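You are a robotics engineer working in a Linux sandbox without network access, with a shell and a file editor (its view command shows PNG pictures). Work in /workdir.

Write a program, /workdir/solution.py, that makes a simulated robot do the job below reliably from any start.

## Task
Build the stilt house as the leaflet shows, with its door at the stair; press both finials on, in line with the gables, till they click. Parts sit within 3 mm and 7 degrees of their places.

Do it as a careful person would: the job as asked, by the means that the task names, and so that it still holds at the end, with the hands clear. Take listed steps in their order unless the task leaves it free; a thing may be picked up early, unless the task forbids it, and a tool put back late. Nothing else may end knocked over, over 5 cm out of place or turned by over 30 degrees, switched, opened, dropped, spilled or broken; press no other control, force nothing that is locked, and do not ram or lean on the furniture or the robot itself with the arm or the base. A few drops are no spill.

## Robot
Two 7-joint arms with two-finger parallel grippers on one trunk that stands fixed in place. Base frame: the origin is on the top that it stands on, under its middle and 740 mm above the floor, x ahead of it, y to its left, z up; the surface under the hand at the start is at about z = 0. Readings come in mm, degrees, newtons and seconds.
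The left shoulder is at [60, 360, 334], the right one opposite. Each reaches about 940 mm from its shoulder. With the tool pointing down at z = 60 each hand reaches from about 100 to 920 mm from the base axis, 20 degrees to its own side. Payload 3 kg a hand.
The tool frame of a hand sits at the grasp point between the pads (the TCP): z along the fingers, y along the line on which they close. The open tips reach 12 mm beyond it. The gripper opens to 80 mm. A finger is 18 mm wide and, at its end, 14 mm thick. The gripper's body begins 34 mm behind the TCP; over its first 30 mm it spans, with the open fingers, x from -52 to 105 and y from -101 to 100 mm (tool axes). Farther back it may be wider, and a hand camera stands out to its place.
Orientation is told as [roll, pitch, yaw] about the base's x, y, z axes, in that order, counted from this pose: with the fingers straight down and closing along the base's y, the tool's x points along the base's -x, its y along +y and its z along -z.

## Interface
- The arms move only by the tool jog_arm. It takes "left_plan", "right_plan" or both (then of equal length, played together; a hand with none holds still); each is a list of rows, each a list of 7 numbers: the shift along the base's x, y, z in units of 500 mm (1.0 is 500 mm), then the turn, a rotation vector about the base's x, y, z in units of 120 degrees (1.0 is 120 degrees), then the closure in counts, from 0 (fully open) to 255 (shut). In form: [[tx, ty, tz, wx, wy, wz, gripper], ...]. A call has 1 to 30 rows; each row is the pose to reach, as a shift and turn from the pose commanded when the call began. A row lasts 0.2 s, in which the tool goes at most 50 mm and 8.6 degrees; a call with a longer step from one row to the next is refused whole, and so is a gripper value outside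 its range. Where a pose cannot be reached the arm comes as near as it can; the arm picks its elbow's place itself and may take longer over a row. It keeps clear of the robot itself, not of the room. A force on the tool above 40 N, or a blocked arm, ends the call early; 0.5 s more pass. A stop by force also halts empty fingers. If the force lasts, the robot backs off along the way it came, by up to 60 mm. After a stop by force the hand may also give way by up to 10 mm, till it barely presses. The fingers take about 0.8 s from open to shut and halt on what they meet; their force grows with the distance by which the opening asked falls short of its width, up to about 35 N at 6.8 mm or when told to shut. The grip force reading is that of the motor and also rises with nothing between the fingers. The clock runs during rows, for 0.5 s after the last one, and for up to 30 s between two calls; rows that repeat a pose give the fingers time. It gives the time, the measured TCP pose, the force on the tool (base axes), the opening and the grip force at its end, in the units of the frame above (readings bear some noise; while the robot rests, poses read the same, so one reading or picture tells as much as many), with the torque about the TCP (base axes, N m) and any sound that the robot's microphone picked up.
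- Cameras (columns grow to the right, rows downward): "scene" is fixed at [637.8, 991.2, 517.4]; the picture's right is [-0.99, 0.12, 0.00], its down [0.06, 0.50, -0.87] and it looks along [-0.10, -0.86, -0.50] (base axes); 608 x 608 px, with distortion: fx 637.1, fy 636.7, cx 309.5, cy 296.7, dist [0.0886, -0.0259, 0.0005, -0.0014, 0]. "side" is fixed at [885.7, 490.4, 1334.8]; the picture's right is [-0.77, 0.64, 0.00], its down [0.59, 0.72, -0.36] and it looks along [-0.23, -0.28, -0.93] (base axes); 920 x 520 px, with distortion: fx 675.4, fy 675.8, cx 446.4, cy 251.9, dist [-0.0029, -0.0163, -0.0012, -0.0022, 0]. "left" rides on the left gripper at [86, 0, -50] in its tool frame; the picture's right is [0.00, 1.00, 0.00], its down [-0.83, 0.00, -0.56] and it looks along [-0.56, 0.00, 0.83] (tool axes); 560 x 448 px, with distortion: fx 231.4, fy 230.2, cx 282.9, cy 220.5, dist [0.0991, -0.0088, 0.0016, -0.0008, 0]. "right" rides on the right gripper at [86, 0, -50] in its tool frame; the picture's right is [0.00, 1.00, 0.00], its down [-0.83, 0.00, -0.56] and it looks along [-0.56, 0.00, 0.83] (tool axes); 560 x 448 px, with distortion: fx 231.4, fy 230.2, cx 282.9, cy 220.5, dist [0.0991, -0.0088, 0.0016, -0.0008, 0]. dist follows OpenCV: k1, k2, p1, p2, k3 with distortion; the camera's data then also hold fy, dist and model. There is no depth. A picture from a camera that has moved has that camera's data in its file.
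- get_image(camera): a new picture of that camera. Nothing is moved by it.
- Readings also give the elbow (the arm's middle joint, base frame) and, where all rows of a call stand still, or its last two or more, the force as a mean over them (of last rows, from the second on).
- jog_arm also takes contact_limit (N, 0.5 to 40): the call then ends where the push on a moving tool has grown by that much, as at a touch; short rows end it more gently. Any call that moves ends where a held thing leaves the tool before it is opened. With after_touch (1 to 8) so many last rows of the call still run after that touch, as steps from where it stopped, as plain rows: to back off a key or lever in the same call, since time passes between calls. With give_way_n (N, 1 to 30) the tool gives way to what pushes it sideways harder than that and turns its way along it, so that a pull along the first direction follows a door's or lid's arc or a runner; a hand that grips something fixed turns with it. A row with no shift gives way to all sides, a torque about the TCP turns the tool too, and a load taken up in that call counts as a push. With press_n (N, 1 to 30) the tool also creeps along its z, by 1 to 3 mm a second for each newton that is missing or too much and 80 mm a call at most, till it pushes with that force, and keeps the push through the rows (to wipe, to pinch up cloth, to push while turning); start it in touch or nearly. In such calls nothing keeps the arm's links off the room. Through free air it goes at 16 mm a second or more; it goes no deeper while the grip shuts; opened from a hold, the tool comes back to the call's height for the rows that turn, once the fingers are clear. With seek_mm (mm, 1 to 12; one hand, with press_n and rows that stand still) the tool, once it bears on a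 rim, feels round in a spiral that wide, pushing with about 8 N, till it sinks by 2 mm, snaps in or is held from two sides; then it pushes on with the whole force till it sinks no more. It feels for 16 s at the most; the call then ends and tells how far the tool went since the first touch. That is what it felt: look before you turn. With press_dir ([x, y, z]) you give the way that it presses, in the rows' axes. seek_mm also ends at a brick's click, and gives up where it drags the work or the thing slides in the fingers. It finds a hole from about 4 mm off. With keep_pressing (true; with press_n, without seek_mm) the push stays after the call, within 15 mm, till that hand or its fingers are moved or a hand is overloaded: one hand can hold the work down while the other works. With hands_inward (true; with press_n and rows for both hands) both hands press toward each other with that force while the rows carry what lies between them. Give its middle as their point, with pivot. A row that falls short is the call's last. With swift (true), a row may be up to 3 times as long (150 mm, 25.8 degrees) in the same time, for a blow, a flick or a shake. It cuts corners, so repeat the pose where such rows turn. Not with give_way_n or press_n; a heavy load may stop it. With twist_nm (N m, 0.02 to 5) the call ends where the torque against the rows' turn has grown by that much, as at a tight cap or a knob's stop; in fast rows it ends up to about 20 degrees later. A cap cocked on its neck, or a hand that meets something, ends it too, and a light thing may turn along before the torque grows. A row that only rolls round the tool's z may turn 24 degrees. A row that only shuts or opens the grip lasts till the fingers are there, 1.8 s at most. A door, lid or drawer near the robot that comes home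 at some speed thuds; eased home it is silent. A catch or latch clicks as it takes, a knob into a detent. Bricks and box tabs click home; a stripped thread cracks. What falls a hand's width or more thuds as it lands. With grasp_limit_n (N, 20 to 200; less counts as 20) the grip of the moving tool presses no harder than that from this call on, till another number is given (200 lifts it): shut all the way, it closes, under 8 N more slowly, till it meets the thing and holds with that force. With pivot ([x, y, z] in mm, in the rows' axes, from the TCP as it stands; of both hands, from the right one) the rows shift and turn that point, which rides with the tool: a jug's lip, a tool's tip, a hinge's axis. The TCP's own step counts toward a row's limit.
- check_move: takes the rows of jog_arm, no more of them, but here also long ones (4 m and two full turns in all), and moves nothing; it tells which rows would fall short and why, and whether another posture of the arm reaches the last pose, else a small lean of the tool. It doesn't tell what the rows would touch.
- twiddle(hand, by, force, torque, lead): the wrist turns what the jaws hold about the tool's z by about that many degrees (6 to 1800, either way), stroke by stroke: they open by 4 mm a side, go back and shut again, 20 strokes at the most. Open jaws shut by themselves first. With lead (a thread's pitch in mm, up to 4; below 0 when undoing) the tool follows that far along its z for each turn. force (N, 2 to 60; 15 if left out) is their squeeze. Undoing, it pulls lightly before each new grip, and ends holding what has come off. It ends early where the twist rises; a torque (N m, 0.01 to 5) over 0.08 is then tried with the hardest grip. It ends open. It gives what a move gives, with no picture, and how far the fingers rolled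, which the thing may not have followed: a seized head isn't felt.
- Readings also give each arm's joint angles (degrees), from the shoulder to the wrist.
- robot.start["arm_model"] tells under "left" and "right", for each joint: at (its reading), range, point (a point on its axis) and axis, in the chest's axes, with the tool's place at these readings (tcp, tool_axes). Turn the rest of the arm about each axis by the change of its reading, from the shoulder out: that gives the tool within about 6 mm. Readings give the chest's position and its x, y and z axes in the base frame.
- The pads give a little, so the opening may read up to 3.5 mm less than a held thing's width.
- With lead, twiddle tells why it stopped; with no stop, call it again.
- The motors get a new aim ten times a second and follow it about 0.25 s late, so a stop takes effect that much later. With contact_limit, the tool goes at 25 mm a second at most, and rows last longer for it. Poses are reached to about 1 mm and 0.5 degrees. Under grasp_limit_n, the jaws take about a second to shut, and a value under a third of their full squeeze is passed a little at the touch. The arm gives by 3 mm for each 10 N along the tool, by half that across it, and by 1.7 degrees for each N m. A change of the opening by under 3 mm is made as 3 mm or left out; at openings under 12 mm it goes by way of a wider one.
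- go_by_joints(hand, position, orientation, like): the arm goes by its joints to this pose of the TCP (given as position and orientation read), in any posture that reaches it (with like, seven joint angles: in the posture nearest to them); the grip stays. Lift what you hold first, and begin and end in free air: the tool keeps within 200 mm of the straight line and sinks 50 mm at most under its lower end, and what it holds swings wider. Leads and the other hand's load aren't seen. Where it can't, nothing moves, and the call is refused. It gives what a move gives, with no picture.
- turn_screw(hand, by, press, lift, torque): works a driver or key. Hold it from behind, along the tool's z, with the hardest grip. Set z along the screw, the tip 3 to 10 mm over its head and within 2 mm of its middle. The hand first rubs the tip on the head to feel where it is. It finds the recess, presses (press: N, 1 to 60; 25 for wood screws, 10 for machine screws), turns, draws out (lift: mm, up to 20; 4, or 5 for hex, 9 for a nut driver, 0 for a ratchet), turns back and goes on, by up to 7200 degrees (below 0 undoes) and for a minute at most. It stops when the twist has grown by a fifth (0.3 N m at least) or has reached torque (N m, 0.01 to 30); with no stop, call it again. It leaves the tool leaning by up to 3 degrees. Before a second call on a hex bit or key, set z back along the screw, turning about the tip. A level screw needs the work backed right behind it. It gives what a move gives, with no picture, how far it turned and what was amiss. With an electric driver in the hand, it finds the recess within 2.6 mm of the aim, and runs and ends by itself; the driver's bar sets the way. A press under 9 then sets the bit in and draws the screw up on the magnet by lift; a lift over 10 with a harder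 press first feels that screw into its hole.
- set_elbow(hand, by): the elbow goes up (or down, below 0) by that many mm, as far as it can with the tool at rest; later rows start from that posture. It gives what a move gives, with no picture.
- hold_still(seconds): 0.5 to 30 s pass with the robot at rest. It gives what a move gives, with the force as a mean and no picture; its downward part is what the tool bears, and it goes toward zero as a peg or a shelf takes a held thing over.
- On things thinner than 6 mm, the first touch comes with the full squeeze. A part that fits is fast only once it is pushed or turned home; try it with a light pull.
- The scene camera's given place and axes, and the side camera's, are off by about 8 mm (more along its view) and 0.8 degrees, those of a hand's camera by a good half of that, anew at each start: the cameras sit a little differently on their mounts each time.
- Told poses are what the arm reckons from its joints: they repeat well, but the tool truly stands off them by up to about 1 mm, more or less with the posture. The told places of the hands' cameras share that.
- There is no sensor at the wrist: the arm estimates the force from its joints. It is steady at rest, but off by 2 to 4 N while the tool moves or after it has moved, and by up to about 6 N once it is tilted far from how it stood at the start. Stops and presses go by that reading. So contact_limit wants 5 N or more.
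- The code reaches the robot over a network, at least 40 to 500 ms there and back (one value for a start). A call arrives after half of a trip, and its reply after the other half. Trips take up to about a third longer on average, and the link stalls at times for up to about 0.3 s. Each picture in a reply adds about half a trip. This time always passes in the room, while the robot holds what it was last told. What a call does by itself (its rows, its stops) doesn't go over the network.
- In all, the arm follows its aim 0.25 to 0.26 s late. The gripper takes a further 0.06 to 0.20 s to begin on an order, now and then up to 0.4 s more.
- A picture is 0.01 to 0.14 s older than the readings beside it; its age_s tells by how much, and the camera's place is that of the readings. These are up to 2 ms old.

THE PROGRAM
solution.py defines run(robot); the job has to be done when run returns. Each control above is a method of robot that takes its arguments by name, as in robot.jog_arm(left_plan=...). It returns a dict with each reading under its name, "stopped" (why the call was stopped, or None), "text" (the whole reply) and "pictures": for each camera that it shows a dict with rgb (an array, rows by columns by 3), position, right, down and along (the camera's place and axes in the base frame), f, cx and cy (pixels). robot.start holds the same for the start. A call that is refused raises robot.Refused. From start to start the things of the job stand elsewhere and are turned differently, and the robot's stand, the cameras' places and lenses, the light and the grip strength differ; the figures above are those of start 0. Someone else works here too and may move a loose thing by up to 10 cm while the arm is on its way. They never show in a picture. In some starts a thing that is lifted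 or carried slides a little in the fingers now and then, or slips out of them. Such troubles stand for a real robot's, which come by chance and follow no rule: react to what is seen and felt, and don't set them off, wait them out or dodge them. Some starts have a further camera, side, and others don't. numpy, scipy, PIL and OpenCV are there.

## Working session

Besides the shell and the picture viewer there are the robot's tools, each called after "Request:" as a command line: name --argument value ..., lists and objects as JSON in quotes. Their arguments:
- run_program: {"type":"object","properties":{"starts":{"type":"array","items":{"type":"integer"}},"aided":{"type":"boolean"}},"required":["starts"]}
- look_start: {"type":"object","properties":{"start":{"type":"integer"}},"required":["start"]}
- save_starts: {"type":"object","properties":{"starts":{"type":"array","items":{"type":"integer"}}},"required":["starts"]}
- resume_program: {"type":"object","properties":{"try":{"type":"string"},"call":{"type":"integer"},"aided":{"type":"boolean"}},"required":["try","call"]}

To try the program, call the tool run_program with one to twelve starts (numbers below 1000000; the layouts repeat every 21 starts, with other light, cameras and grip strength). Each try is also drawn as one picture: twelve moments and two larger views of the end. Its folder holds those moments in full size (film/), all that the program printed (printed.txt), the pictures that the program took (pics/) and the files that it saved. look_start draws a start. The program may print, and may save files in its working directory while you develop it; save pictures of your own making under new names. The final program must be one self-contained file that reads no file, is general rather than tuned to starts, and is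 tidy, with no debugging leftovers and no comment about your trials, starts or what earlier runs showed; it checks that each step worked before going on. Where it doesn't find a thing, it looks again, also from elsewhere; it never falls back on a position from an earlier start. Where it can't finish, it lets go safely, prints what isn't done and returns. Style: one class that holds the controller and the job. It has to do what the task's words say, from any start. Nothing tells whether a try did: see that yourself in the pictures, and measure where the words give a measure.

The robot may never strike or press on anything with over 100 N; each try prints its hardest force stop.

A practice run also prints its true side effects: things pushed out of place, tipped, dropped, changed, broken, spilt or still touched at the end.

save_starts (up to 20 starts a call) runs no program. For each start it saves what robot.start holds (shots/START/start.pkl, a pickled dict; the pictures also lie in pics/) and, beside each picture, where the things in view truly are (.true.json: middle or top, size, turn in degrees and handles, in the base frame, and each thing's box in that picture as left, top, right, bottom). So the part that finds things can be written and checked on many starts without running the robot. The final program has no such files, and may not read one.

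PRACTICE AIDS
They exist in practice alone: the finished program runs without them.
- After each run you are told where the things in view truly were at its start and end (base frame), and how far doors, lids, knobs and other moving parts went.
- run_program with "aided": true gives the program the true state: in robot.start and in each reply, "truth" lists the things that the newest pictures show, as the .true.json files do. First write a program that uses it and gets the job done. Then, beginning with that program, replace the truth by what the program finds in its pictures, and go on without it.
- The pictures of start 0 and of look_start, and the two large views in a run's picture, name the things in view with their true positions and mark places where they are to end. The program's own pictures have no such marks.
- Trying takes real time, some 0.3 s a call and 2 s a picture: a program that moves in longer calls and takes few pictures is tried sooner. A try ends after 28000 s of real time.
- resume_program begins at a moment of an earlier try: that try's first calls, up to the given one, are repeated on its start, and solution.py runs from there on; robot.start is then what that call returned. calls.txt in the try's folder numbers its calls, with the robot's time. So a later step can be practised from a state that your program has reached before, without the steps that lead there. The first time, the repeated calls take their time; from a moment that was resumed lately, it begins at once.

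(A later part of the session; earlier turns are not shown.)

Request:
run_program --starts '[220,221,222,223,224,225,226,227,228,229,230,231]' --aided false

```text
start 220: the program ran to its end; ended at 1094 s after 467 calls; force stops 0; side effects: none; picture: runs/045_start220/film.png
truly, at the start (base frame, mm): garden board middle [504.0, 81.0, 9.0], turned -6.0 degrees; stilt middle [542.0, -245.0, 42.0], turned 90.0 degrees; stilt middle [494.0, -245.0, 42.0], turned 90.0 degrees; stilt middle [446.0, -245.0, 42.0], turned 90.0 degrees; stilt middle [398.0, -245.0, 42.0], turned 90.0 degrees; house floor middle [618.0, 364.0, 18.0], turned -66.0 degrees; window wall middle [508.0, -110.0, 37.0], turned 90.0 degrees; door wall middle [563.0, -110.0, 37.0], turned 90.0 degrees; gable middle [453.0, -110.0, 58.0], turned 90.0 degrees; gable middle [398.0, -110.0, 58.0], turned 90.0 degrees; tiled stair middle [514.0, 526.0, 29.0], turned -100.0 degrees; model jar middle [304.0, 561.0, 17.0], turned 26.0 degrees; house roof middle [436.0, 314.0, 45.0], turned 90.0 degrees; crossed finial middle [250.0, 318.0, 8.0], turned 12.0 degrees; crossed finial middle [339.0, 406.0, 8.0], turned 176.0 degrees; leaflet middle [230.0, 62.0, 133.0], turned 94.0 degrees
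truly, at the end (base frame, mm): garden board middle [505.0, 81.0, 9.0], turned -6.0 degrees; stilt middle [466.0, 129.0, 42.0], turned 84.0 degrees; stilt middle [553.0, 120.0, 42.0], turned -96.0 degrees; stilt middle [461.0, 87.0, 42.0], turned -6.0 degrees; stilt middle [549.0, 78.0, 42.0], turned 174.0 degrees; house floor middle [507.0, 103.0, 84.0], turned -6.0 degrees; window wall middle [511.0, 139.0, 95.0], turned 174.0 degrees; door wall middle [504.0, 68.0, 95.0], turned -6.0 degrees; gable middle [449.0, 110.0, 116.0], turned 84.0 degrees; gable middle [567.0, 98.0, 116.0], turned 84.0 degrees; tiled stair middle [499.0, 27.0, 42.0], turned -6.0 degrees; model jar middle [545.0, 14.0, 30.0], turned -175.0 degrees; house roof middle [508.0, 104.0, 151.0], turned 174.0 degrees; crossed finial middle [238.0, 292.0, 8.0], turned 58.0 degrees; crossed finial middle [452.0, 109.0, 205.0], turned 174.0 degrees
Trying again: the finial is not felt where it was seen.
Trying again: the finial cannot be gripped.
Trying again: the finial cannot be gripped.
Trying again: the finial cannot be gripped.
Trying again: the finial cannot be gripped.
Not done, since the finial cannot be gripped. Not in place: finial.

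start 221: the program ran to its end; ended at 881 s after 467 calls; force stops 0; side effects: none; picture: runs/045_start221/film.png
truly, at the start (base frame, mm): garden board middle [476.0, 79.0, 9.0], turned 4.0 degrees; stilt middle [592.0, -245.0, 42.0], turned 90.0 degrees; stilt middle [544.0, -245.0, 42.0], turned 90.0 degrees; stilt middle [496.0, -245.0, 42.0], turned 90.0 degrees; stilt middle [448.0, -245.0, 42.0], turned 90.0 degrees; house floor middle [665.0, 294.0, 18.0], turned 105.0 degrees; window wall middle [558.0, -110.0, 37.0], turned 90.0 degrees; door wall middle [613.0, -110.0, 37.0], turned 90.0 degrees; gable middle [503.0, -110.0, 58.0], turned 90.0 degrees; gable middle [448.0, -110.0, 58.0], turned 90.0 degrees; tiled stair middle [328.0, 483.0, 29.0], turned -100.0 degrees; model jar middle [527.0, 483.0, 17.0], turned 164.0 degrees; house roof middle [464.0, 322.0, 45.0], turned 118.0 degrees; crossed finial middle [613.0, 546.0, 8.0], turned 166.0 degrees; crossed finial middle [499.0, 558.0, 8.0], turned 85.0 degrees; leaflet middle [260.0, 173.0, 133.0], turned 91.0 degrees
truly, at the end (base frame, mm): garden board middle [477.0, 80.0, 9.0], turned 4.0 degrees; stilt middle [429.0, 120.0, 42.0], turned -85.0 degrees; stilt middle [517.0, 127.0, 42.0], turned 94.0 degrees; stilt middle [433.0, 78.0, 42.0], turned -176.0 degrees; stilt middle [520.0, 85.0, 42.0], turned -176.0 degrees; house floor middle [475.0, 102.0, 84.0], turned -175.0 degrees; window wall middle [472.0, 137.0, 95.0], turned -175.0 degrees; door wall middle [477.0, 67.0, 95.0], turned 5.0 degrees; gable middle [415.0, 97.0, 116.0], turned 95.0 degrees; gable middle [534.0, 106.0, 116.0], turned 95.0 degrees; tiled stair middle [481.0, 27.0, 42.0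], turned 4.0 degrees; model jar middle [528.0, 22.0, 30.0], turned -74.0 degrees; house roof middle [474.0, 102.0, 151.0], turned -175.0 degrees; crossed finial middle [418.0, 97.0, 205.0], turned 4.0 degrees; crossed finial middle [531.0, 106.0, 205.0], turned 5.0 degrees; leaflet middle [260.0, 173.0, 133.0], turned 91.0 degrees
Trying again: the jar is not where it was.

start 222: the program ran to its end; ended at 892 s after 482 calls; force stops 0; side effects: none; picture: runs/045_start222/film.png
truly, at the start (base frame, mm): garden board middle [561.0, 109.0, 9.0], turned -83.0 degrees; stilt middle [592.0, -245.0, 42.0], turned 90.0 degrees; stilt middle [544.0, -245.0, 42.0], turned 90.0 degrees; stilt middle [496.0, -245.0, 42.0], turned 90.0 degrees; stilt middle [448.0, -245.0, 42.0], turned 90.0 degrees; house floor middle [649.0, 366.0, 18.0], turned -20.0 degrees; window wall middle [558.0, -110.0, 37.0], turned 90.0 degrees; door wall middle [613.0, -110.0, 37.0], turned 90.0 degrees; gable middle [503.0, -110.0, 58.0], turned 90.0 degrees; gable middle [448.0, -110.0, 58.0], turned 90.0 degrees; tiled stair middle [673.0, 578.0, 29.0], turned -141.0 degrees; model jar middle [547.0, 533.0, 17.0], turned -144.0 degrees; house roof middle [464.0, 315.0, 45.0], turned 89.0 degrees; crossed finial middle [260.0, 481.0, 8.0], turned -63.0 degrees; crossed finial middle [329.0, 377.0, 8.0], turned -157.0 degrees; leaflet middle [207.0, 31.0, 133.0], turned 97.0 degrees
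truly, at the end (base frame, mm): garden board middle [562.0, 110.0, 9.0], turned -83.0 degrees; stilt middle [600.0, 159.0, 42.0], turned -82.0 degrees; stilt middle [611.0, 71.0, 41.0], turned -83.0 degrees; stilt middle [558.0, 154.0, 42.0], turned -83.0 degrees; stilt middle [569.0, 66.0, 42.0], turned 98.0 degrees; house floor middle [585.0, 112.0, 84.0], turned -83.0 degrees; window wall middle [620.0, 117.0, 95.0], turned 97.0 degrees; door wall middle [550.0, 108.0, 95.0], turned 97.0 degrees; gable middle [578.0, 170.0, 116.0], turned -173.0 degrees; gable middle [593.0, 53.0, 116.0], turned 7.0 degrees; tiled stair middle [508.0, 102.0, 42.0], turned -82.0 degrees; model jar middle [506.0, 56.0, 30.0], turned -141.0 degrees; house roof middle [585.0, 111.0, 151.0], turned -83.0 degrees; crossed finial middle [578.0, 168.0, 205.0], turned 97.0 degrees; crossed finial middle [592.0, 55.0, 205.0], turned 97.0 degrees
Trying again: the stair has slid too far in the fingers.
Trying again: the finial has left the fingers.

start 223: the program ran to its end; ended at 911 s after 498 calls; force stops 0; side effects: none; picture: runs/045_start223/film.png
truly, at the start (base frame, mm): garden board middle [511.0, 95.0, 9.0], turned 88.0 degrees; stilt middle [592.0, -245.0, 42.0], turned 90.0 degrees; stilt middle [544.0, -245.0, 42.0], turned 90.0 degrees; stilt middle [496.0, -245.0, 42.0], turned 90.0 degrees; stilt middle [448.0, -245.0, 42.0], turned 90.0 degrees; house floor middle [664.0, 320.0, 18.0], turned 142.0 degrees; window wall middle [558.0, -110.0, 37.0], turned 90.0 degrees; door wall middle [613.0, -110.0, 37.0], turned 90.0 degrees; gable middle [503.0, -110.0, 58.0], turned 90.0 degrees; gable middle [448.0, -110.0, 58.0], turned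 90.0 degrees; tiled stair middle [691.0, 532.0, 29.0], turned 42.0 degrees; model jar middle [392.0, 469.0, 17.0], turned 106.0 degrees; house roof middle [472.0, 334.0, 45.0], turned -133.0 degrees; crossed finial middle [249.0, 334.0, 8.0], turned 151.0 degrees; crossed finial middle [447.0, 477.0, 8.0], turned 53.0 degrees
truly, at the end (base frame, mm): garden board middle [510.0, 95.0, 9.0], turned 87.0 degrees; stilt middle [464.0, 53.0, 42.0], turned 87.0 degrees; stilt middle [468.0, 141.0, 42.0], turned -93.0 degrees; stilt middle [506.0, 51.0, 42.0], turned -93.0 degrees; stilt middle [510.0, 138.0, 42.0], turned -93.0 degrees; house floor middle [487.0, 96.0, 84.0], turned 88.0 degrees; window wall middle [451.0, 97.0, 95.0], turned 88.0 degrees; door wall middle [522.0, 95.0, 95.0], turned 88.0 degrees; gable middle [485.0, 36.0, 116.0], turned -2.0 degrees; gable middle [489.0, 154.0, 116.0], turned 178.0 degrees; tiled stair middle [563.0, 92.0, 42.0], turned 87.0 degrees; model jar middle [574.0, 139.0, 30.0], turned -30.0 degrees; house roof middle [487.0, 94.0, 151.0], turned 88.0 degrees; crossed finial middle [489.0, 151.0, 205.0], turned 89.0 degrees; crossed finial middle [485.0, 37.0, 205.0], turned -92.0 degrees
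Trying again: the finial has left the fingers.

start 224: the program ran to its end; ended at 748 s after 421 calls; force stops 0; side effects: none; picture: runs/045_start224/film.png
truly, at the start (base frame, mm): garden board middle [633.0, 83.0, 9.0], turned 3.0 degrees; stilt middle [592.0, -245.0, 42.0], turned 90.0 degrees; stilt middle [544.0, -245.0, 42.0], turned 90.0 degrees; stilt middle [496.0, -245.0, 42.0], turned 90.0 degrees; stilt middle [448.0, -245.0, 42.0], turned 90.0 degrees; house floor middle [630.0, 421.0, 18.0], turned 31.0 degrees; window wall middle [558.0, -110.0, 37.0], turned 90.0 degrees; door wall middle [613.0, -110.0, 37.0], turned 90.0 degrees; gable middle [503.0, -110.0, 58.0], turned 90.0 degrees; gable middle [448.0, -110.0, 58.0], turned 90.0 degrees; tiled stair middle [286.0, 453.0, 29.0], turned 15.0 degrees; model jar middle [632.0, 225.0, 17.0], turned -90.0 degrees; house roof middle [460.0, 315.0, 45.0], turned 87.0 degrees; crossed finial middle [486.0, 137.0, 8.0], turned 171.0 degrees; crossed finial middle [302.0, 376.0, 8.0], turned 39.0 degrees
truly, at the end (base frame, mm): garden board middle [634.0, 83.0, 9.0], turned 3.0 degrees; stilt middle [587.0, 124.0, 42.0], turned 94.0 degrees; stilt middle [675.0, 130.0, 42.0], turned -87.0 degrees; stilt middle [590.0, 82.0, 42.0], turned -177.0 degrees; stilt middle [678.0, 87.0, 42.0], turned -177.0 degrees; house floor middle [633.0, 106.0, 84.0], turned 3.0 degrees; window wall middle [630.0, 141.0, 95.0], turned -177.0 degrees; door wall middle [635.0, 70.0, 95.0], turned -177.0 degrees; gable middle [573.0, 102.0, 116.0], turned 94.0 degrees; gable middle [692.0, 109.0, 116.0], turned 93.0 degrees; tiled stair middle [637.0, 30.0, 42.0], turned 3.0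 degrees; model jar middle [684.0, 23.0, 30.0], turned 112.0 degrees; house roof middle [634.0, 105.0, 151.0], turned 4.0 degrees; crossed finial middle [577.0, 102.0, 205.0], turned -176.0 degrees; crossed finial middle [690.0, 109.0, 205.0], turned 4.0 degrees

start 225: the program ran to its end; ended at 1289 s after 644 calls; force stops 0; side effects: none; picture: runs/045_start225/film.png
truly, at the start (base frame, mm): garden board middle [551.0, 65.0, 9.0], turned 5.0 degrees; stilt middle [592.0, -245.0, 42.0], turned 90.0 degrees; stilt middle [544.0, -245.0, 42.0], turned 90.0 degrees; stilt middle [496.0, -245.0, 42.0], turned 90.0 degrees; stilt middle [448.0, -245.0, 42.0], turned 90.0 degrees; house floor middle [656.0, 509.0, 18.0], turned -84.0 degrees; window wall middle [558.0, -110.0, 37.0], turned 90.0 degrees; door wall middle [613.0, -110.0, 37.0], turned 90.0 degrees; gable middle [503.0, -110.0, 58.0], turned 90.0 degrees; gable middle [448.0, -110.0, 58.0], turned 90.0 degrees; tiled stair middle [713.0, 342.0, 29.0], turned 80.0 degrees; model jar middle [283.0, 291.0, 17.0], turned -135.0 degrees; house roof middle [574.0, 317.0, 45.0], turned 87.0 degrees; crossed finial middle [411.0, 478.0, 8.0], turned 3.0 degrees; crossed finial middle [234.0, 442.0, 8.0], turned -28.0 degrees; leaflet middle [246.0, -2.0, 133.0], turned 86.0 degrees
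truly, at the end (base frame, mm): garden board middle [554.0, 66.0, 9.0], turned 5.0 degrees; stilt middle [506.0, 106.0, 42.0], turned 96.0 degrees; stilt middle [594.0, 115.0, 42.0], turned 95.0 degrees; stilt middle [510.0, 64.0, 42.0], turned -175.0 degrees; stilt middle [597.0, 73.0, 42.0], turned -174.0 degrees; house floor middle [552.0, 89.0, 84.0], turned 6.0 degrees; window wall middle [548.0, 124.0, 95.0], turned -174.0 degrees; door wall middle [556.0, 54.0, 95.0], turned 6.0 degrees; gable middle [611.0, 95.0, 116.0], turned -84.0 degrees; gable middle [493.0, 83.0, 116.0], turned 96.0 degrees; tiled stair middle [559.0, 13.0, 42.0], turned 5.0 degrees; model jar middle [607.0, 9.0, 30.0], turned 127.0 degrees; house roof middle [553.0, 89.0, 151.0], turned 6.0 degrees; crossed finial middle [496.0, 83.0, 205.0], turned -175.0 degrees; crossed finial middle [610.0, 95.0, 205.0], turned 6.0 degrees
Trying again: the gable has left the fingers.
Trying again: the gable had to be drawn out.
Trying again: the gable had to be drawn out.
Trying again: the gable had to be drawn out.
Trying again: the gable had to be drawn out.
Trying again: the gable had to be drawn out.
Trying again: the gable had to be drawn out.
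Trying again: the finial has left the fingers.

start 226: the program ran to its end; ended at 982 s after 485 calls; force stops 0; side effects: none; picture: runs/045_start226/film.png
truly, at the start (base frame, mm): garden board middle [523.0, 101.0, 9.0], turned -170.0 degrees; stilt middle [592.0, -245.0, 42.0], turned 90.0 degrees; stilt middle [544.0, -245.0, 42.0], turned 90.0 degrees; stilt middle [496.0, -245.0, 42.0], turned 90.0 degrees; stilt middle [448.0, -245.0, 42.0], turned 90.0 degrees; house floor middle [646.0, 444.0, 18.0], turned 126.0 degrees; window wall middle [558.0, -110.0, 37.0], turned 90.0 degrees; door wall middle [613.0, -110.0, 37.0], turned 90.0 degrees; gable middle [503.0, -110.0, 58.0], turned 90.0 degrees; gable middle [448.0, -110.0, 58.0], turned 90.0 degrees; tiled stair middle [518.0, 477.0, 29.0], turned -134.0 degrees; model jar middle [452.0, 537.0, 17.0], turned -107.0 degrees; house roof middle [461.0, 349.0, 45.0], turned 89.0 degrees; crossed finial middle [305.0, 371.0, 8.0], turned -137.0 degrees; crossed finial middle [632.0, 265.0, 8.0], turned 71.0 degrees; leaflet middle [274.0, 113.0, 133.0], turned 89.0 degrees
truly, at the end (base frame, mm): garden board middle [523.0, 101.0, 9.0], turned -171.0 degrees; stilt middle [574.0, 65.0, 41.0], turned 100.0 degrees; stilt middle [487.0, 50.0, 42.0], turned 100.0 degrees; stilt middle [567.0, 106.0, 42.0], turned -171.0 degrees; stilt middle [480.0, 92.0, 41.0], turned -171.0 degrees; house floor middle [527.0, 78.0, 84.0], turned -170.0 degrees; window wall middle [533.0, 43.0, 95.0], turned 10.0 degrees; door wall middle [521.0, 113.0, 95.0], turned -170.0 degrees; gable middle [585.0, 88.0, 116.0], turned 100.0 degrees; gable middle [469.0, 69.0, 116.0],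 turned 100.0 degrees; tiled stair middle [515.0, 154.0, 42.0], turned -171.0 degrees; model jar middle [467.0, 154.0, 30.0], turned 103.0 degrees; house roof middle [527.0, 79.0, 151.0], turned 10.0 degrees; crossed finial middle [471.0, 69.0, 205.0], turned -171.0 degrees; crossed finial middle [583.0, 88.0, 205.0], turned 9.0 degrees
Trying again: the jar is not where it was.
Trying again: the jar may have been laid down askew.

start 227: the program ran to its end; ended at 831 s after 436 calls; force stops 0; side effects: none; picture: runs/045_start227/film.png
truly, at the start (base frame, mm): garden board middle [619.0, 81.0, 9.0], turned 165.0 degrees; stilt middle [592.0, -245.0, 42.0], turned 90.0 degrees; stilt middle [544.0, -245.0, 42.0], turned 90.0 degrees; stilt middle [496.0, -245.0, 42.0], turned 90.0 degrees; stilt middle [448.0, -245.0, 42.0], turned 90.0 degrees; house floor middle [616.0, 313.0, 18.0], turned -168.0 degrees; window wall middle [558.0, -110.0, 37.0], turned 90.0 degrees; door wall middle [613.0, -110.0, 37.0], turned 90.0 degrees; gable middle [503.0, -110.0, 58.0], turned 90.0 degrees; gable middle [448.0, -110.0, 58.0], turned 90.0 degrees; tiled stair middle [420.0, 472.0, 29.0], turned -96.0 degrees; model jar middle [527.0, 510.0, 17.0], turned 175.0 degrees; house roof middle [433.0, 312.0, 45.0], turned -61.0 degrees; crossed finial middle [588.0, 428.0, 8.0], turned 48.0 degrees; crossed finial middle [429.0, 119.0, 8.0], turned -87.0 degrees; leaflet middle [215.0, 35.0, 133.0], turned 88.0 degrees
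truly, at the end (base frame, mm): garden board middle [621.0, 81.0, 9.0], turned 165.0 degrees; stilt middle [653.0, 27.0, 42.0], turned 75.0 degrees; stilt middle [567.0, 49.0, 42.0], turned -105.0 degrees; stilt middle [663.0, 68.0, 42.0], turned 165.0 degrees; stilt middle [578.0, 90.0, 42.0], turned 165.0 degrees; house floor middle [616.0, 59.0, 84.0], turned 165.0 degrees; window wall middle [607.0, 25.0, 95.0], turned 165.0 degrees; door wall middle [624.0, 93.0, 95.0], turned -15.0 degrees; gable middle [673.0, 44.0, 116.0], turned 76.0 degrees; gable middle [557.0, 74.0, 116.0], turned 76.0 degrees; tiled stair middle [635.0, 133.0, 42.0], turned 165.0 degrees; model jar middle [592.0, 153.0, 30.0], turned 107.0 degrees; house roof middle [615.0, 59.0, 151.0], turned -15.0 degrees; crossed finial middle [670.0, 45.0, 205.0], turned -15.0 degrees; crossed finial middle [560.0, 73.0, 205.0], turned 165.0 degrees

start 228: the program ran to its end; ended at 1092 s after 522 calls; force stops 0; side effects: none; picture: runs/045_start228/film.png
truly, at the start (base frame, mm): garden board middle [486.0, 65.0, 9.0], turned 3.0 degrees; stilt middle [592.0, -245.0, 42.0], turned 90.0 degrees; stilt middle [544.0, -245.0, 42.0], turned 90.0 degrees; stilt middle [496.0, -245.0, 42.0], turned 90.0 degrees; stilt middle [448.0, -245.0, 42.0], turned 90.0 degrees; house floor middle [541.0, 288.0, 18.0], turned -34.0 degrees; window wall middle [558.0, -110.0, 37.0], turned 90.0 degrees; door wall middle [613.0, -110.0, 37.0], turned 90.0 degrees; gable middle [503.0, -110.0, 58.0], turned 90.0 degrees; gable middle [448.0, -110.0, 58.0], turned 90.0 degrees; tiled stair middle [482.0, 536.0, 29.0], turned -102.0 degrees; model jar middle [407.0, 294.0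, 17.0], turned 41.0 degrees; house roof middle [624.0, 500.0, 45.0], turned -65.0 degrees; crossed finial middle [337.0, 382.0, 8.0], turned -103.0 degrees; crossed finial middle [260.0, 453.0, 8.0], turned -148.0 degrees
truly, at the end (base frame, mm): garden board middle [486.0, 66.0, 9.0], turned 3.0 degrees; stilt middle [440.0, 107.0, 42.0], turned -86.0 degrees; stilt middle [528.0, 112.0, 41.0], turned 93.0 degrees; stilt middle [530.0, 70.0, 42.0], turned 3.0 degrees; stilt middle [442.0, 65.0, 41.0], turned -177.0 degrees; house floor middle [485.0, 88.0, 84.0], turned 3.0 degrees; window wall middle [483.0, 124.0, 95.0], turned -177.0 degrees; door wall middle [487.0, 53.0, 95.0], turned 3.0 degrees; gable middle [426.0, 85.0, 116.0], turned 93.0 degrees; gable middle [544.0, 91.0, 116.0], turned 93.0 degrees; tiled stair middle [490.0, 12.0, 42.0], turned 3.0 degrees; model jar middle [537.0, 6.0, 30.0], turned 103.0 degrees; house roof middle [485.0, 88.0, 151.0], turned 3.0 degrees; crossed finial middle [428.0, 85.0, 205.0], turned -177.0 degrees; crossed finial middle [542.0, 91.0, 205.0], turned 3.0 degrees
Trying again: the stilt has turned in the fingers.
Trying again: the stilt may have been laid down askew.
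Trying again: the jar has left the fingers.

start 229: the program ran to its end; ended at 1072 s after 516 calls; force stops 0; side effects: none; picture: runs/045_start229/film.png
truly, at the start (base frame, mm): garden board middle [452.0, 136.0, 9.0], turned 11.0 degrees; stilt middle [492.0, -195.0, 42.0], turned 90.0 degrees; stilt middle [444.0, -195.0, 42.0], turned 90.0 degrees; stilt middle [396.0, -195.0, 42.0], turned 90.0 degrees; stilt middle [348.0, -195.0, 42.0], turned 90.0 degrees; house floor middle [513.0, 345.0, 18.0], turned 96.0 degrees; window wall middle [458.0, -60.0, 37.0], turned 90.0 degrees; door wall middle [513.0, -60.0, 37.0], turned 90.0 degrees; gable middle [403.0, -60.0, 58.0], turned 90.0 degrees; gable middle [348.0, -60.0, 58.0], turned 90.0 degrees; tiled stair middle [547.0, 595.0, 29.0], turned -131.0 degrees; model jar middle [167.0, 576.0, 17.0], turned -120.0 degrees; house roof middle [369.0, 382.0, 45.0], turned -102.0 degrees; crossed finial middle [499.0, 507.0, 8.0], turned -16.0 degrees; crossed finial middle [222.0, 344.0, 8.0], turned 18.0 degrees; leaflet middle [207.0, 48.0, 133.0], turned 92.0 degrees
truly, at the end (base frame, mm): garden board middle [453.0, 136.0, 9.0], turned 11.0 degrees; stilt middle [402.0, 171.0, 42.0], turned 101.0 degrees; stilt middle [488.0, 187.0, 42.0], turned -79.0 degrees; stilt middle [409.0, 129.0, 42.0], turned -169.0 degrees; stilt middle [496.0, 146.0, 42.0], turned -169.0 degrees; house floor middle [449.0, 158.0, 84.0], turned -169.0 degrees; window wall middle [442.0, 193.0, 95.0], turned -169.0 degrees; door wall middle [455.0, 123.0, 95.0], turned -169.0 degrees; gable middle [390.0, 147.0, 116.0], turned 101.0 degrees; gable middle [507.0, 169.0, 116.0], turned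 101.0 degrees; tiled stair middle [463.0, 84.0, 42.0], turned 11.0 degrees; model jar middle [511.0, 83.0, 30.0], turned 70.0 degrees; house roof middle [448.0, 158.0, 151.0], turned -169.0 degrees; crossed finial middle [392.0, 147.0, 205.0], turned -170.0 degrees; crossed finial middle [504.0, 168.0, 205.0], turned 11.0 degrees
Trying again: the stilt has left the fingers.
Trying again: the finial may have been laid down askew.

start 230: the program ran to its end; ended at 945 s after 484 calls; force stops 0; side effects: none; picture: runs/045_start230/film.png
truly, at the start (base frame, mm): garden board middle [557.0, 94.0, 9.0], turned 80.0 degrees; stilt middle [592.0, -245.0, 42.0], turned 90.0 degrees; stilt middle [544.0, -245.0, 42.0], turned 90.0 degrees; stilt middle [496.0, -245.0, 42.0], turned 90.0 degrees; stilt middle [448.0, -245.0, 42.0], turned 90.0 degrees; house floor middle [646.0, 300.0, 18.0], turned 27.0 degrees; window wall middle [558.0, -110.0, 37.0], turned 90.0 degrees; door wall middle [613.0, -110.0, 37.0], turned 90.0 degrees; gable middle [503.0, -110.0, 58.0], turned 90.0 degrees; gable middle [448.0, -110.0, 58.0], turned 90.0 degrees; tiled stair middle [671.0, 521.0, 29.0], turned -2.0 degrees; model jar middle [367.0, 478.0, 17.0], turned -84.0 degrees; house roof middle [469.0, 336.0, 45.0], turned 86.0 degrees; crossed finial middle [519.0, 512.0, 8.0], turned 58.0 degrees; crossed finial middle [633.0, 435.0, 8.0], turned -29.0 degrees; leaflet middle [242.0, 156.0, 133.0], turned 86.0 degrees
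truly, at the end (base frame, mm): garden board middle [558.0, 94.0, 9.0], turned 81.0 degrees; stilt middle [564.0, 138.0, 42.0], turned -99.0 degrees; stilt middle [507.0, 58.0, 42.0], turned 81.0 degrees; stilt middle [522.0, 145.0, 41.0], turned -9.0 degrees; stilt middle [549.0, 51.0, 42.0], turned -100.0 degrees; house floor middle [535.0, 98.0, 84.0], turned -100.0 degrees; window wall middle [500.0, 104.0, 95.0], turned 81.0 degrees; door wall middle [570.0, 93.0, 95.0], turned 80.0 degrees; gable middle [525.0, 40.0, 116.0], turned -10.0 degrees; gable middle [545.0, 157.0, 116.0], turned 171.0 degrees; tiled stair middle [611.0, 85.0, 42.0], turned 81.0 degrees; model jar middle [627.0, 131.0, 30.0], turned 135.0 degrees; house roof middle [535.0, 98.0, 151.0], turned -100.0 degrees; crossed finial middle [545.0, 154.0, 205.0], turned 80.0 degrees; crossed finial middle [526.0, 42.0, 205.0], turned -100.0 degrees; leaflet middle [242.0, 156.0, 133.0], turned 86.0 degrees
Trying again: the stilt has turned in the fingers.
Trying again: the stilt may have been laid down askew.
Trying again: the stilt has left the fingers.

start 231: the program ran to its end; ended at 879 s after 447 calls; force stops 0; side effects: none; picture: runs/045_start231/film.png
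truly, at the start (base frame, mm): garden board middle [557.0, 97.0, 9.0], turned -162.0 degrees; stilt middle [592.0, -245.0, 42.0], turned 90.0 degrees; stilt middle [544.0, -245.0, 42.0], turned 90.0 degrees; stilt middle [496.0, -245.0, 42.0], turned 90.0 degrees; stilt middle [448.0, -245.0, 42.0], turned 90.0 degrees; house floor middle [618.0, 347.0, 18.0], turned 59.0 degrees; window wall middle [558.0, -110.0, 37.0], turned 90.0 degrees; door wall middle [613.0, -110.0, 37.0], turned 90.0 degrees; gable middle [503.0, -110.0, 58.0], turned 90.0 degrees; gable middle [448.0, -110.0, 58.0], turned 90.0 degrees; tiled stair middle [703.0, 481.0, 29.0], turned 53.0 degrees; model jar middle [622.0, 570.0, 17.0], turned -62.0 degrees; house roof middle [447.0, 314.0, 45.0], turned 90.0 degrees; crossed finial middle [426.0, 436.0, 8.0], turned -115.0 degrees; crossed finial middle [316.0, 353.0, 8.0], turned 172.0 degrees; leaflet middle [224.0, 53.0, 133.0], turned 102.0 degrees
truly, at the end (base frame, mm): garden board middle [557.0, 97.0, 9.0], turned -162.0 degrees; stilt middle [613.0, 69.0, 42.0], turned -72.0 degrees; stilt middle [529.0, 41.0, 41.0], turned 108.0 degrees; stilt middle [599.0, 109.0, 42.0], turned 18.0 degrees; stilt middle [516.0, 81.0, 42.0], turned 19.0 degrees; house floor middle [565.0, 75.0, 84.0], turned 19.0 degrees; window wall middle [576.0, 41.0, 95.0], turned 19.0 degrees; door wall middle [553.0, 109.0, 95.0], turned 19.0 degrees; gable middle [621.0, 94.0, 116.0], turned 109.0 degrees; gable middle [508.0, 56.0, 116.0], turned 109.0 degrees; tiled stair middle [540.0, 148.0, 42.0], turned -161.0 degrees; model jar middle [493.0, 141.0, 30.0], turned -105.0 degrees; house roof middle [565.0, 75.0, 151.0], turned 19.0 degrees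; crossed finial middle [619.0, 93.0, 205.0], turned 19.0 degrees; crossed finial middle [511.0, 57.0, 205.0], turned -161.0 degrees
Trying again: the roof is not where it was.
```

```bash
cd /workdir; cp solution.py /tmp/final_045.py; rm -rf /tmp/src_045; cp -r src /tmp/src_045; ls runs/045_start220 runs/045_start220/film; ls runs/045_start220/pics | grep png | wc -l; ls runs/045_start220/pics | grep png | tail -62 | tr '\n' ' '; wc -l runs/045_start220/calls.txt; tail -5 runs/045_start220/calls.txt | cut -c1-200; cat dev/harness.py; cat dev/calls.py
```

```text
runs/045_start220:
calls.txt
film
film.png
pics
printed.txt
solution.py

runs/045_start220/film:
00_0s.png
01_47s.png
02_89s.png
03_131s.png
04_186s.png
05_261s.png
06_366s.png
07_505s.png
08_693s.png
09_813s.png
10_956s.png
11_1094s.png
123
232_right.png 233_left.png 235_right.png 236_left.png 242_right.png 243_left.png 248_right.png 257_right.png 258_left.png 260_right.png 261_left.png 266_right.png 267_left.png 273_right.png 281_right.png 282_left.png 284_right.png 285_left.png 290_right.png 291_left.png 297_left.png 309_left.png 310_right.png 312_left.png 313_right.png 321_left.png 322_right.png 328_left.png 335_left.png 346_left.png 358_left.png 359_right.png 362_left.png 363_right.png 368_left.png 369_right.png 375_left.png 385_left.png 386_right.png 388_left.png 389_right.png 394_left.png 395_right.png 400_left.png 406_left.png 415_left.png 432_left.png 433_right.png 435_left.png 436_right.png 442_left.png 443_right.png 452_left.png 453_right.png 461_left.png 462_right.png 468_left.png 479_right.png 488_right.png 497_right.png 507_right.png 517_right.png 467 runs/045_start220/calls.txt
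463 1074.3 s jog_arm
464 1076.3 s jog_arm
465 1077.6 s jog_arm
466 1092.3 s jog_arm
467 1093.5 s jog_arm


# ================= dev harness =================
import pickle, time, os, sys, traceback
np.set_printoptions(precision=1, suppress=True, linewidth=200)
_print = print; _log = []
def print(*a, loud=False, **k):
    if not _log: _log.append(open('log.txt', 'w'))
    _print(*a, file=_log[0], flush=True, **k)
    if loud or str(a[0]).startswith(('Trying', 'Not done', 'FAIL', 'END', 'MISHAPS')): _print(*a, **k)
class Rec:
    fuse = None
    def jog_arm(s, **kw):
        """test only: lets a load go after it has been carried some way"""
        key = s.fuse and s.fuse[0] + '_plan'
        if key in kw and kw[key][0][6] == 255 and len(kw) == 1:
            rows = np.array(kw[key]); way = np.cumsum(norm(np.diff(rows[:, :3] * 500, axis=0, prepend=np.zeros((1, 3))), axis=1))
            if way[-1] < s.fuse[1]: s.fuse[1] -= way[-1]
            else:
                k = int(np.argmax(way >= s.fuse[1])); rows = kw[key][:k + 2]; c = max(0, int(255 * (1 - (s.fuse[2] + 14) / 80))); s.fuse = None
                rows = [r[:6] + [c if i >= k else 255] for i, r in enumerate(rows)]; jog = s.__getattr__('jog_arm')
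                jog(**{key: rows + rows[-1:] * 3}); rep = jog(**{key: [[0] * 6 + [255]]})
                print('DROP injected at call', s.n, np.round(rep[key[:-4] + 'position']))
                return dict(rep, stopped='the held thing left the tool')
        return s.__getattr__('jog_arm')(**kw)
    def __init__(s, robot): s.r = robot; s.start = robot.start; s.n = 0; s.f = open('replay.pkl', 'wb'); s.last = None; s.dump('start', {}, robot.start); s.Refused = robot.Refused; s.clock = 0
    def dump(s, name, kw, rep):
        rep = dict(rep); rep['pictures'] = {k: dict(p, rgb=cv2.imencode('.png', p['rgb'])[1]) for k, p in (rep.get('pictures') or {}).items()}
        pickle.dump((name, kw, rep), s.f); s.f.flush()
    def __getattr__(s, name):
        def call(**kw):
            try: rep = getattr(s.r, name)(**kw)
            except s.Refused as e: print(f'   [{s.n}] REFUSED {name} {str(e)[:100]}'); raise
            s.n += 1; s.dump(name, kw, rep); s.last = rep; s.clock = rep.get('clock', s.clock)
            if name != 'get_image':
                extra = [l for l in rep['text'].split('\n') if 'sound' in l or 'heard' in l or 'out of reach' in l]
                if rep.get('stopped') or extra: print(f'   [{s.n}] {name} stopped={str(rep.get("stopped"))[:150]}', *[e[:150] for e in extra])
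            return rep
        return call
B = StiltHouseBuilder
def wrap(name, after=None, before=None):
    if not hasattr(B, name): return
    f = getattr(B, name)
    def g(s, *a, **k):
        c = before(s, *a, **k) if before else None
        r = f(s, *a, **k)
        if after: after(s, r, c, *a, **k)
        return r
    setattr(B, name, g)
def dd(s, a, b): return '%s %s' % s.difference(a, b)
def _merit(s, r, c, *a, **k): s.m = r
wrap('merit', _merit)
exec(open('/workdir/dev/logs.py').read())
def plain(t): return dict(vars(t), shape=None, seat=getattr(t.seat, 'number', t.seat))
def index(s, t): return ([i for i, x in enumerate(s.things) if x is t] + [t and plain(t)])[0]
def state(s, full=False):
    arms = {h: dict(vars(a), view=None, load=index(s, a.load), sightings=a.sightings[:10] if full else []) for h, a in s.arms.items()}
    return dict(things=[plain(t) for t in s.things], missing=[plain(t) for t in s.missing], table=s.table, arms=arms, start={k: v for k, v in s.start0.items() if k != 'pictures'} if full else None)
def checkpoint(s, tag): pickle.dump(state(s, True), open(f'cp_{tag}.pkl', 'wb'))
def snapshot(s, tag, views, subjects):
    if not isinstance(s.robot, Rec): return
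    st = state(s); st['views'] = [dict(vars(v), arm=v.arm.name, image=None, maps=None, tints=None, relief=None) for v in views]; st['subjects'] = [index(s, t) for t in subjects]; st['call'] = s.robot.n
    pickle.dump(('snap', tag, st), s.robot.f)
def _look(s, r, c, *a): r.call = s.robot.n
wrap('look', _look)
def caller():
    f = sys._getframe()
    while f.f_code.co_name in ('caller', '<lambda>', 'g', '<genexpr>', '<listcomp>'): f = f.f_back
    return f.f_code.co_name
wrap('merit', lambda s, r, c, t, views: caller() != 'find' and snapshot(s, caller(), views, [t]))
wrap('fit', before=lambda s, views, groups, *a, **k: caller() != 'find' and snapshot(s, 'pre ' + caller(), views, groups[0][0] if groups else []))
def table_of(s, st):
    if isinstance(st.get('table'), tuple): return st['table']
    E = st['table']; P = np.mgrid[0:900:5, -700:900:5].reshape(2, -1).T; P = P[(P @ E[:, :2].T + E[:, 2]).max(1) < 0]
    P = np.vstack([P] + [s.carry(t.pose, t.shape.corners)[:, :2] for t in s.things if not t.astray]); return P.min(0), np.minimum(P.max(0), (750, 900))
def restore(robot, path):
    now = robot.hold_still(seconds=0.5); sts = [pickle.load(open(f'/workdir/runs/{p}.pkl', 'rb')) for p in path.split()]
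    st = min(sts, key=lambda st: sum(norm(a['told'][:3, 3] - now[h + '_position']) for h, a in st['arms'].items())); live = robot.start; robot.start = st['start']; s = B(robot); s.start0 = st['start']
    for h, a in s.arms.items(): vars(a).update(st['arms'][h])
    s.things = [Record(**dict({'astray': False, **t}, shape=s.shapes[t['kind']])) for t in st['things']]; s.board = s.of_kind('board')[0]; s.table = table_of(s, st); s.missing = [Record(**dict(t, shape=s.shapes[t['kind']])) for t in st.get('missing', [])]
    for a in s.arms.values(): a.load = s.things[a.load] if isinstance(a.load, int) else None
    s.note_readings(now)
    for a in s.arms.values(): s.look(a)
    return s
_seats = B.make_seats
def seats(s):
    L = _seats(s)
    for k, x in enumerate(L): x.number = k
    for t in s.things:
        if isinstance(t.seat, int): t.seat = L[t.seat]
    return L[:globals().get('LIMIT', 99)]
B.make_seats = seats
def run(robot):
    robot = Rec(robot) if 'replaying' not in vars(type(robot)) else robot; t0 = time.time()
    if globals().get('RESUME'):
        s = restore(robot, RESUME); s.take_stock = lambda: None
    else:
        s = B(robot); s.start0 = robot.start
    globals()['S'] = s
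    try: (globals().get('MAIN') or B.run)(s)
    except Exception as e: print('FAIL', e if type(e) is RuntimeError else traceback.format_exc()[-900:])
    checkpoint(s, robot.n)
    print(f'END clock {robot.clock:.0f} cpu {time.process_time():.0f} real {time.time() - t0:.0f} calls {robot.n}')
    print('MISHAPS', [(x.kind, x.mishaps) for x in s.seats if x.mishaps], 'OPEN', [x.kind for x in s.open_seats()])
"""calls.py run lo hi: lists calls"""
from rp import *
run,R,SN=records(sys.argv[1])
for n in range(int(sys.argv[2]),int(sys.argv[3])+1):
    name,kw,rep=R[n]
    if name=='get_image': print(n,'img',kw['camera']); continue
    hs=[h for h in('left','right') if h+'_plan' in kw] or [kw.get('hand','left')]
    for h in hs:
        rows=kw.get(h+'_plan',[])
        print(n,name[:4],h[0],len(rows),{k:v for k,v in kw.items() if 'plan' not in k and k not in('position','orientation','like','hand')} or '','t%.0f'%rep['clock'],np.round(rep[h+'_position'],1),np.round(rep[h+'_orientation']),'F',np.round(rep[h+'_wrist_force'],1),'w%.1f'%rep[h+'_gripper_width'],'g%.0f'%rep[h+'_grip_force'],str(rep.get('stopped') or '')[:70],rep.get('heard') or '')
```

View /workdir/runs/045_start220/film.png

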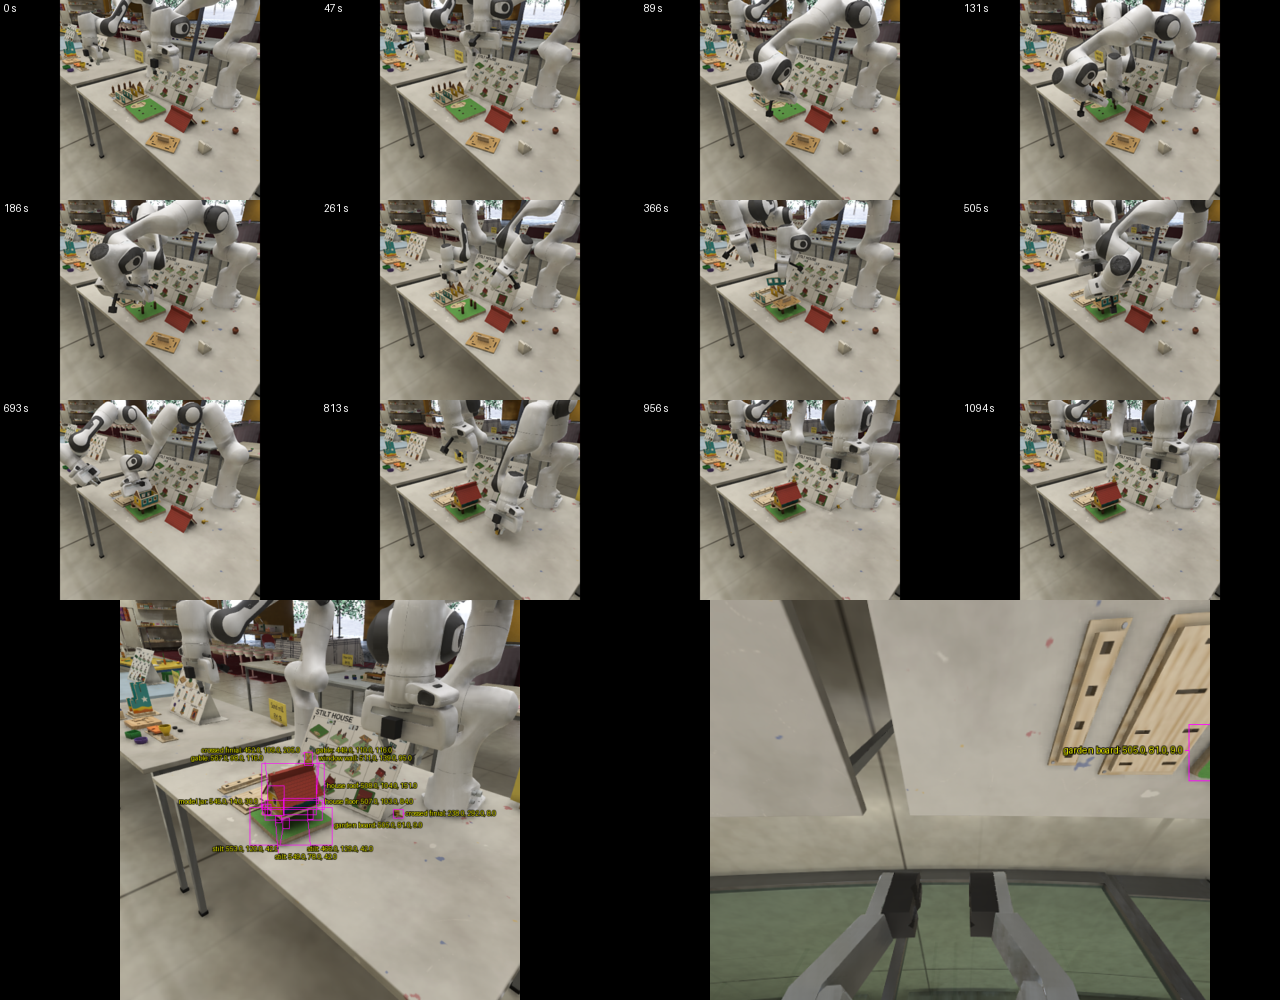

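```bash
cd /workdir/runs/045_start220; sed -n 412,467p calls.txt | tr '\n' ';' | sed 's/jog_arm/j/g; s/get_image/IMG/g'; echo; python - <<'E'
import cv2,json,numpy as np,os
names=['461_left','468_left','479_right','488_right','497_right','507_right']
ims=[]
for n in names:
    im=cv2.imread(f'pics/{n}.png'); j=json.load(open(f'pics/{n}.json')); print(n,np.round(j['position']),np.round(j['along'],2))
    cv2.putText(im,n,(5,20),0,0.7,(0,0,255),2); ims.append(im)
if os.path.exists('/workdir/v/a.png'): os.remove('/workdir/v/a.png')
cv2.imwrite('/workdir/v/a.png',np.vstack([np.hstack(ims[:3]),np.hstack(ims[3:])]))
E
cat /workdir/dev/logs.py
```

```text
412 904.9 s go_by_joints;413 909.8 s j;414 911.4 s j;415 911.7 s IMG;416 913.1 s j;417 916.4 s j;418 917.8 s j;419 919.4 s j;420 921.7 s j;421 923.4 s j;422 926.7 s j;423 929.0 s j;424 930.7 s go_by_joints;425 935.7 s j;426 936.0 s IMG;427 941.6 s j;428 943.4 s j;429 944.7 s j;430 956.1 s j;431 958.2 s go_by_joints;432 963.0 s j;433 965.7 s j;434 966.1 s IMG;435 967.9 s go_by_joints;436 972.8 s j;437 974.8 s j;438 976.1 s j;439 989.6 s j;440 991.9 s go_by_joints;441 996.7 s j;442 999.3 s j;443 999.7 s IMG;444 1001.6 s go_by_joints;445 1006.5 s j;446 1008.4 s j;447 1009.7 s j;448 1023.1 s j;449 1025.3 s go_by_joints;450 1030.2 s j;451 1033.0 s j;452 1033.3 s IMG;453 1035.2 s go_by_joints;454 1040.0 s j;455 1041.9 s j;456 1043.3 s j;457 1057.2 s j;458 1059.5 s go_by_joints;459 1064.3 s j;460 1067.0 s j;461 1067.4 s IMG;462 1069.4 s go_by_joints;463 1074.3 s j;464 1076.3 s j;465 1077.6 s j;466 1092.3 s j;467 1093.5 s j;
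461_left [460. 195. 301.] [-0.06 -0.56 -0.82]
468_left [257. 332. 143.] [-0.11 -0.25 -0.96]
479_right [358. 279. 285.] [-0.4   0.15 -0.91]
488_right [345. 251. 285.] [-0.4   0.15 -0.9 ]
497_right [345. 252. 284.] [-0.4   0.14 -0.9 ]
507_right [346. 252. 285.] [-0.4   0.15 -0.9 ]
def _fill(s, seat, *a, **k): checkpoint(s, f'{s.robot.n}'); print(f'== {seat.kind} {seat.number} @call {s.robot.n} t={s.robot.clock:.0f}')
wrap('work_on', before=_fill)
def _find(s, r, c, kind, views, rests, near=None, level=True):
    print(f'{kind[:6]} {r[1]:.2f}', r[0] and s.middle(r[0]).round().astype(int), end='; ') if not near else print(f'   find level={level} {r[1]:.2f}', r[0] and (s.middle(r[0]).round(), r[0].pose[:3, 2].round(2).tolist()))
wrap('find', _find)
wrap('take_stock', lambda s, r, c: print('\neyes', *[dd(s, np.eye(4), a.eye) for a in s.arms.values()]))
wrap('search_about', lambda s, r, *a, **k: setattr(s, 'm', r))
wrap('approach', before=lambda s, r: print(' plan', f'{r.arm.name} c{r.cost:.0f} w{r.grasp.width} lean {s.lean(r.pick.low.tool,(0,0,-1)):.0f}/{s.lean(r.place.low.tool,(0,0,-1)):.0f} open {r.pick.low.opening:.0f}/{r.place.low.opening:.0f}'))
wrap('confirm', lambda s, r, c, t, *a: print(f' [{s.robot.n}] confirm m{s.m:.2f}', dd(s, c, t.pose)), lambda s, t, *a: t.pose)
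def _load(s, r, c, arm, views, base=None):
    m = s.m; s.merit(arm.load, views); print(f' [{s.robot.n}] load m{m:.2f}/{s.m:.2f} s{r[1]:.0f}', dd(s, c[0], arm.grasp), 'base', base and dd(s, c[1], base.pose), 'vis', [int(s.visible_edges(v, arm.load, s.things)[3].sum()) for v in views])
wrap('measure_load', _load, lambda s, arm, views, base=None: (arm.grasp, base and base.pose))
wrap('lower', lambda s, r, c, arm, goal, *a: print(f' lower {r:.1f} F', arm.force, 'off', s.difference(goal, arm.tool @ arm.grasp)[0]))
wrap('rub_in', lambda s, r, c, arm, h, radius: print(f'  rub {radius} {h:.1f} -> {r:.1f}'))
wrap('put_down', lambda s, r, c, plan: print(' put down', plan.pose[:3, 3]))
wrap('check_seat', lambda s, r, c, arm, t: print(f' [{s.robot.n}] seat m{s.m:.2f}', dd(s, t.seat.base.pose @ t.seat.pose @ min(t.shape.twins, key=lambda w: abs(s.twist(t.seat.base.pose @ t.seat.pose @ w, t.pose))), t.pose)))
wrap('jog', lambda s, r, c, arm, poses, **k: k.get('press_n', 0) > 3 and print(f' press {k["press_n"]} F', arm.force, (arm.tool - c)[:3, 3], arm.opening, s.clicked, 'z %.1f' % c[2, 3]), lambda s, arm, *a, **k: arm.tool)
def _miss(s, t): print(f' [{s.robot.n}] MISS {t.kind} by {sys._getframe(2).f_code.co_name} m{getattr(s, "m", 0):.2f} at', s.middle(t), 'held' if s.holder(t) else '')
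wrap('miss', before=_miss)
wrap('find_missing', before=lambda s: s.missing and checkpoint(s, f'{s.robot.n}'))
wrap('best_place', lambda s, r, c, t, views, d: print(f'  [{s.robot.n}] best place {t.kind} m{r[1]:.2f} views {len(views)}', s.middle(r[0]), r[0].pose[:3, 2].round(2).tolist()))
wrap('inspect', before=lambda s: print(f'== inspect @call {s.robot.n} t={s.robot.clock:.0f}'))
wrap('check_things', before=lambda s, things, views: print('  check', *[f'{t.kind[:4]} {s.merit(t, views):.2f}/{sum(s.visible_edges(v, t, s.things)[3].sum() for v in views):.0f}' for t in things]))

def _arm_drop(s, r, c, t, plan):
    if not isinstance(s.robot, Rec): return
    if not hasattr(s, 'dice'): s.dice = np.random.default_rng(int(abs(s.start0['left_position'][0]) * 10) + globals().get('SEED', 0)); s.dropped = []
    s.robot.fuse = None
    if plan.grasp.width != 4 and s.dice.random() < globals().get('DROPS', {}).get(t.kind, 0) and len(s.dropped) < globals().get('MOST', 99) and (t.kind not in s.dropped or globals().get('AGAIN')):
        s.dropped.append(t.kind); s.robot.fuse = [plan.arm.name, s.dice.uniform(30, 300), plan.grasp.width]
wrap('grip', _arm_drop)
wrap('measure_roof', lambda s, r, c, *a: print('  roof slip', s.of_kind('roof')[0].seat and s.roof_slip()))

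wrap('hand_over', before=lambda s, p: print(f' [{s.robot.n}] hand over {p.first.arm.name} w{p.first.grasp.width:.0f} > w{p.second.grasp.width:.0f}'))
wrap('drag', before=lambda s, t, p: print('  hook z', p.pick.low.tool[2, 3]) or print(f' [{s.robot.n}] drag {t.kind} from', s.middle(t), 'by', (p.place.low.tool - p.pick.low.tool)[:3, 3]))
def go_on(s):
    s.things += s.missing; s.missing = []; s.seats = s.make_seats(); s.make_seats = lambda: s.seats
    for _ in range(globals().get('STEPS', 1)):
        seat = s.open_seats()[0]
        while any(x is seat for x in s.open_seats()): s.work_on(s.open_seats()[0])
```

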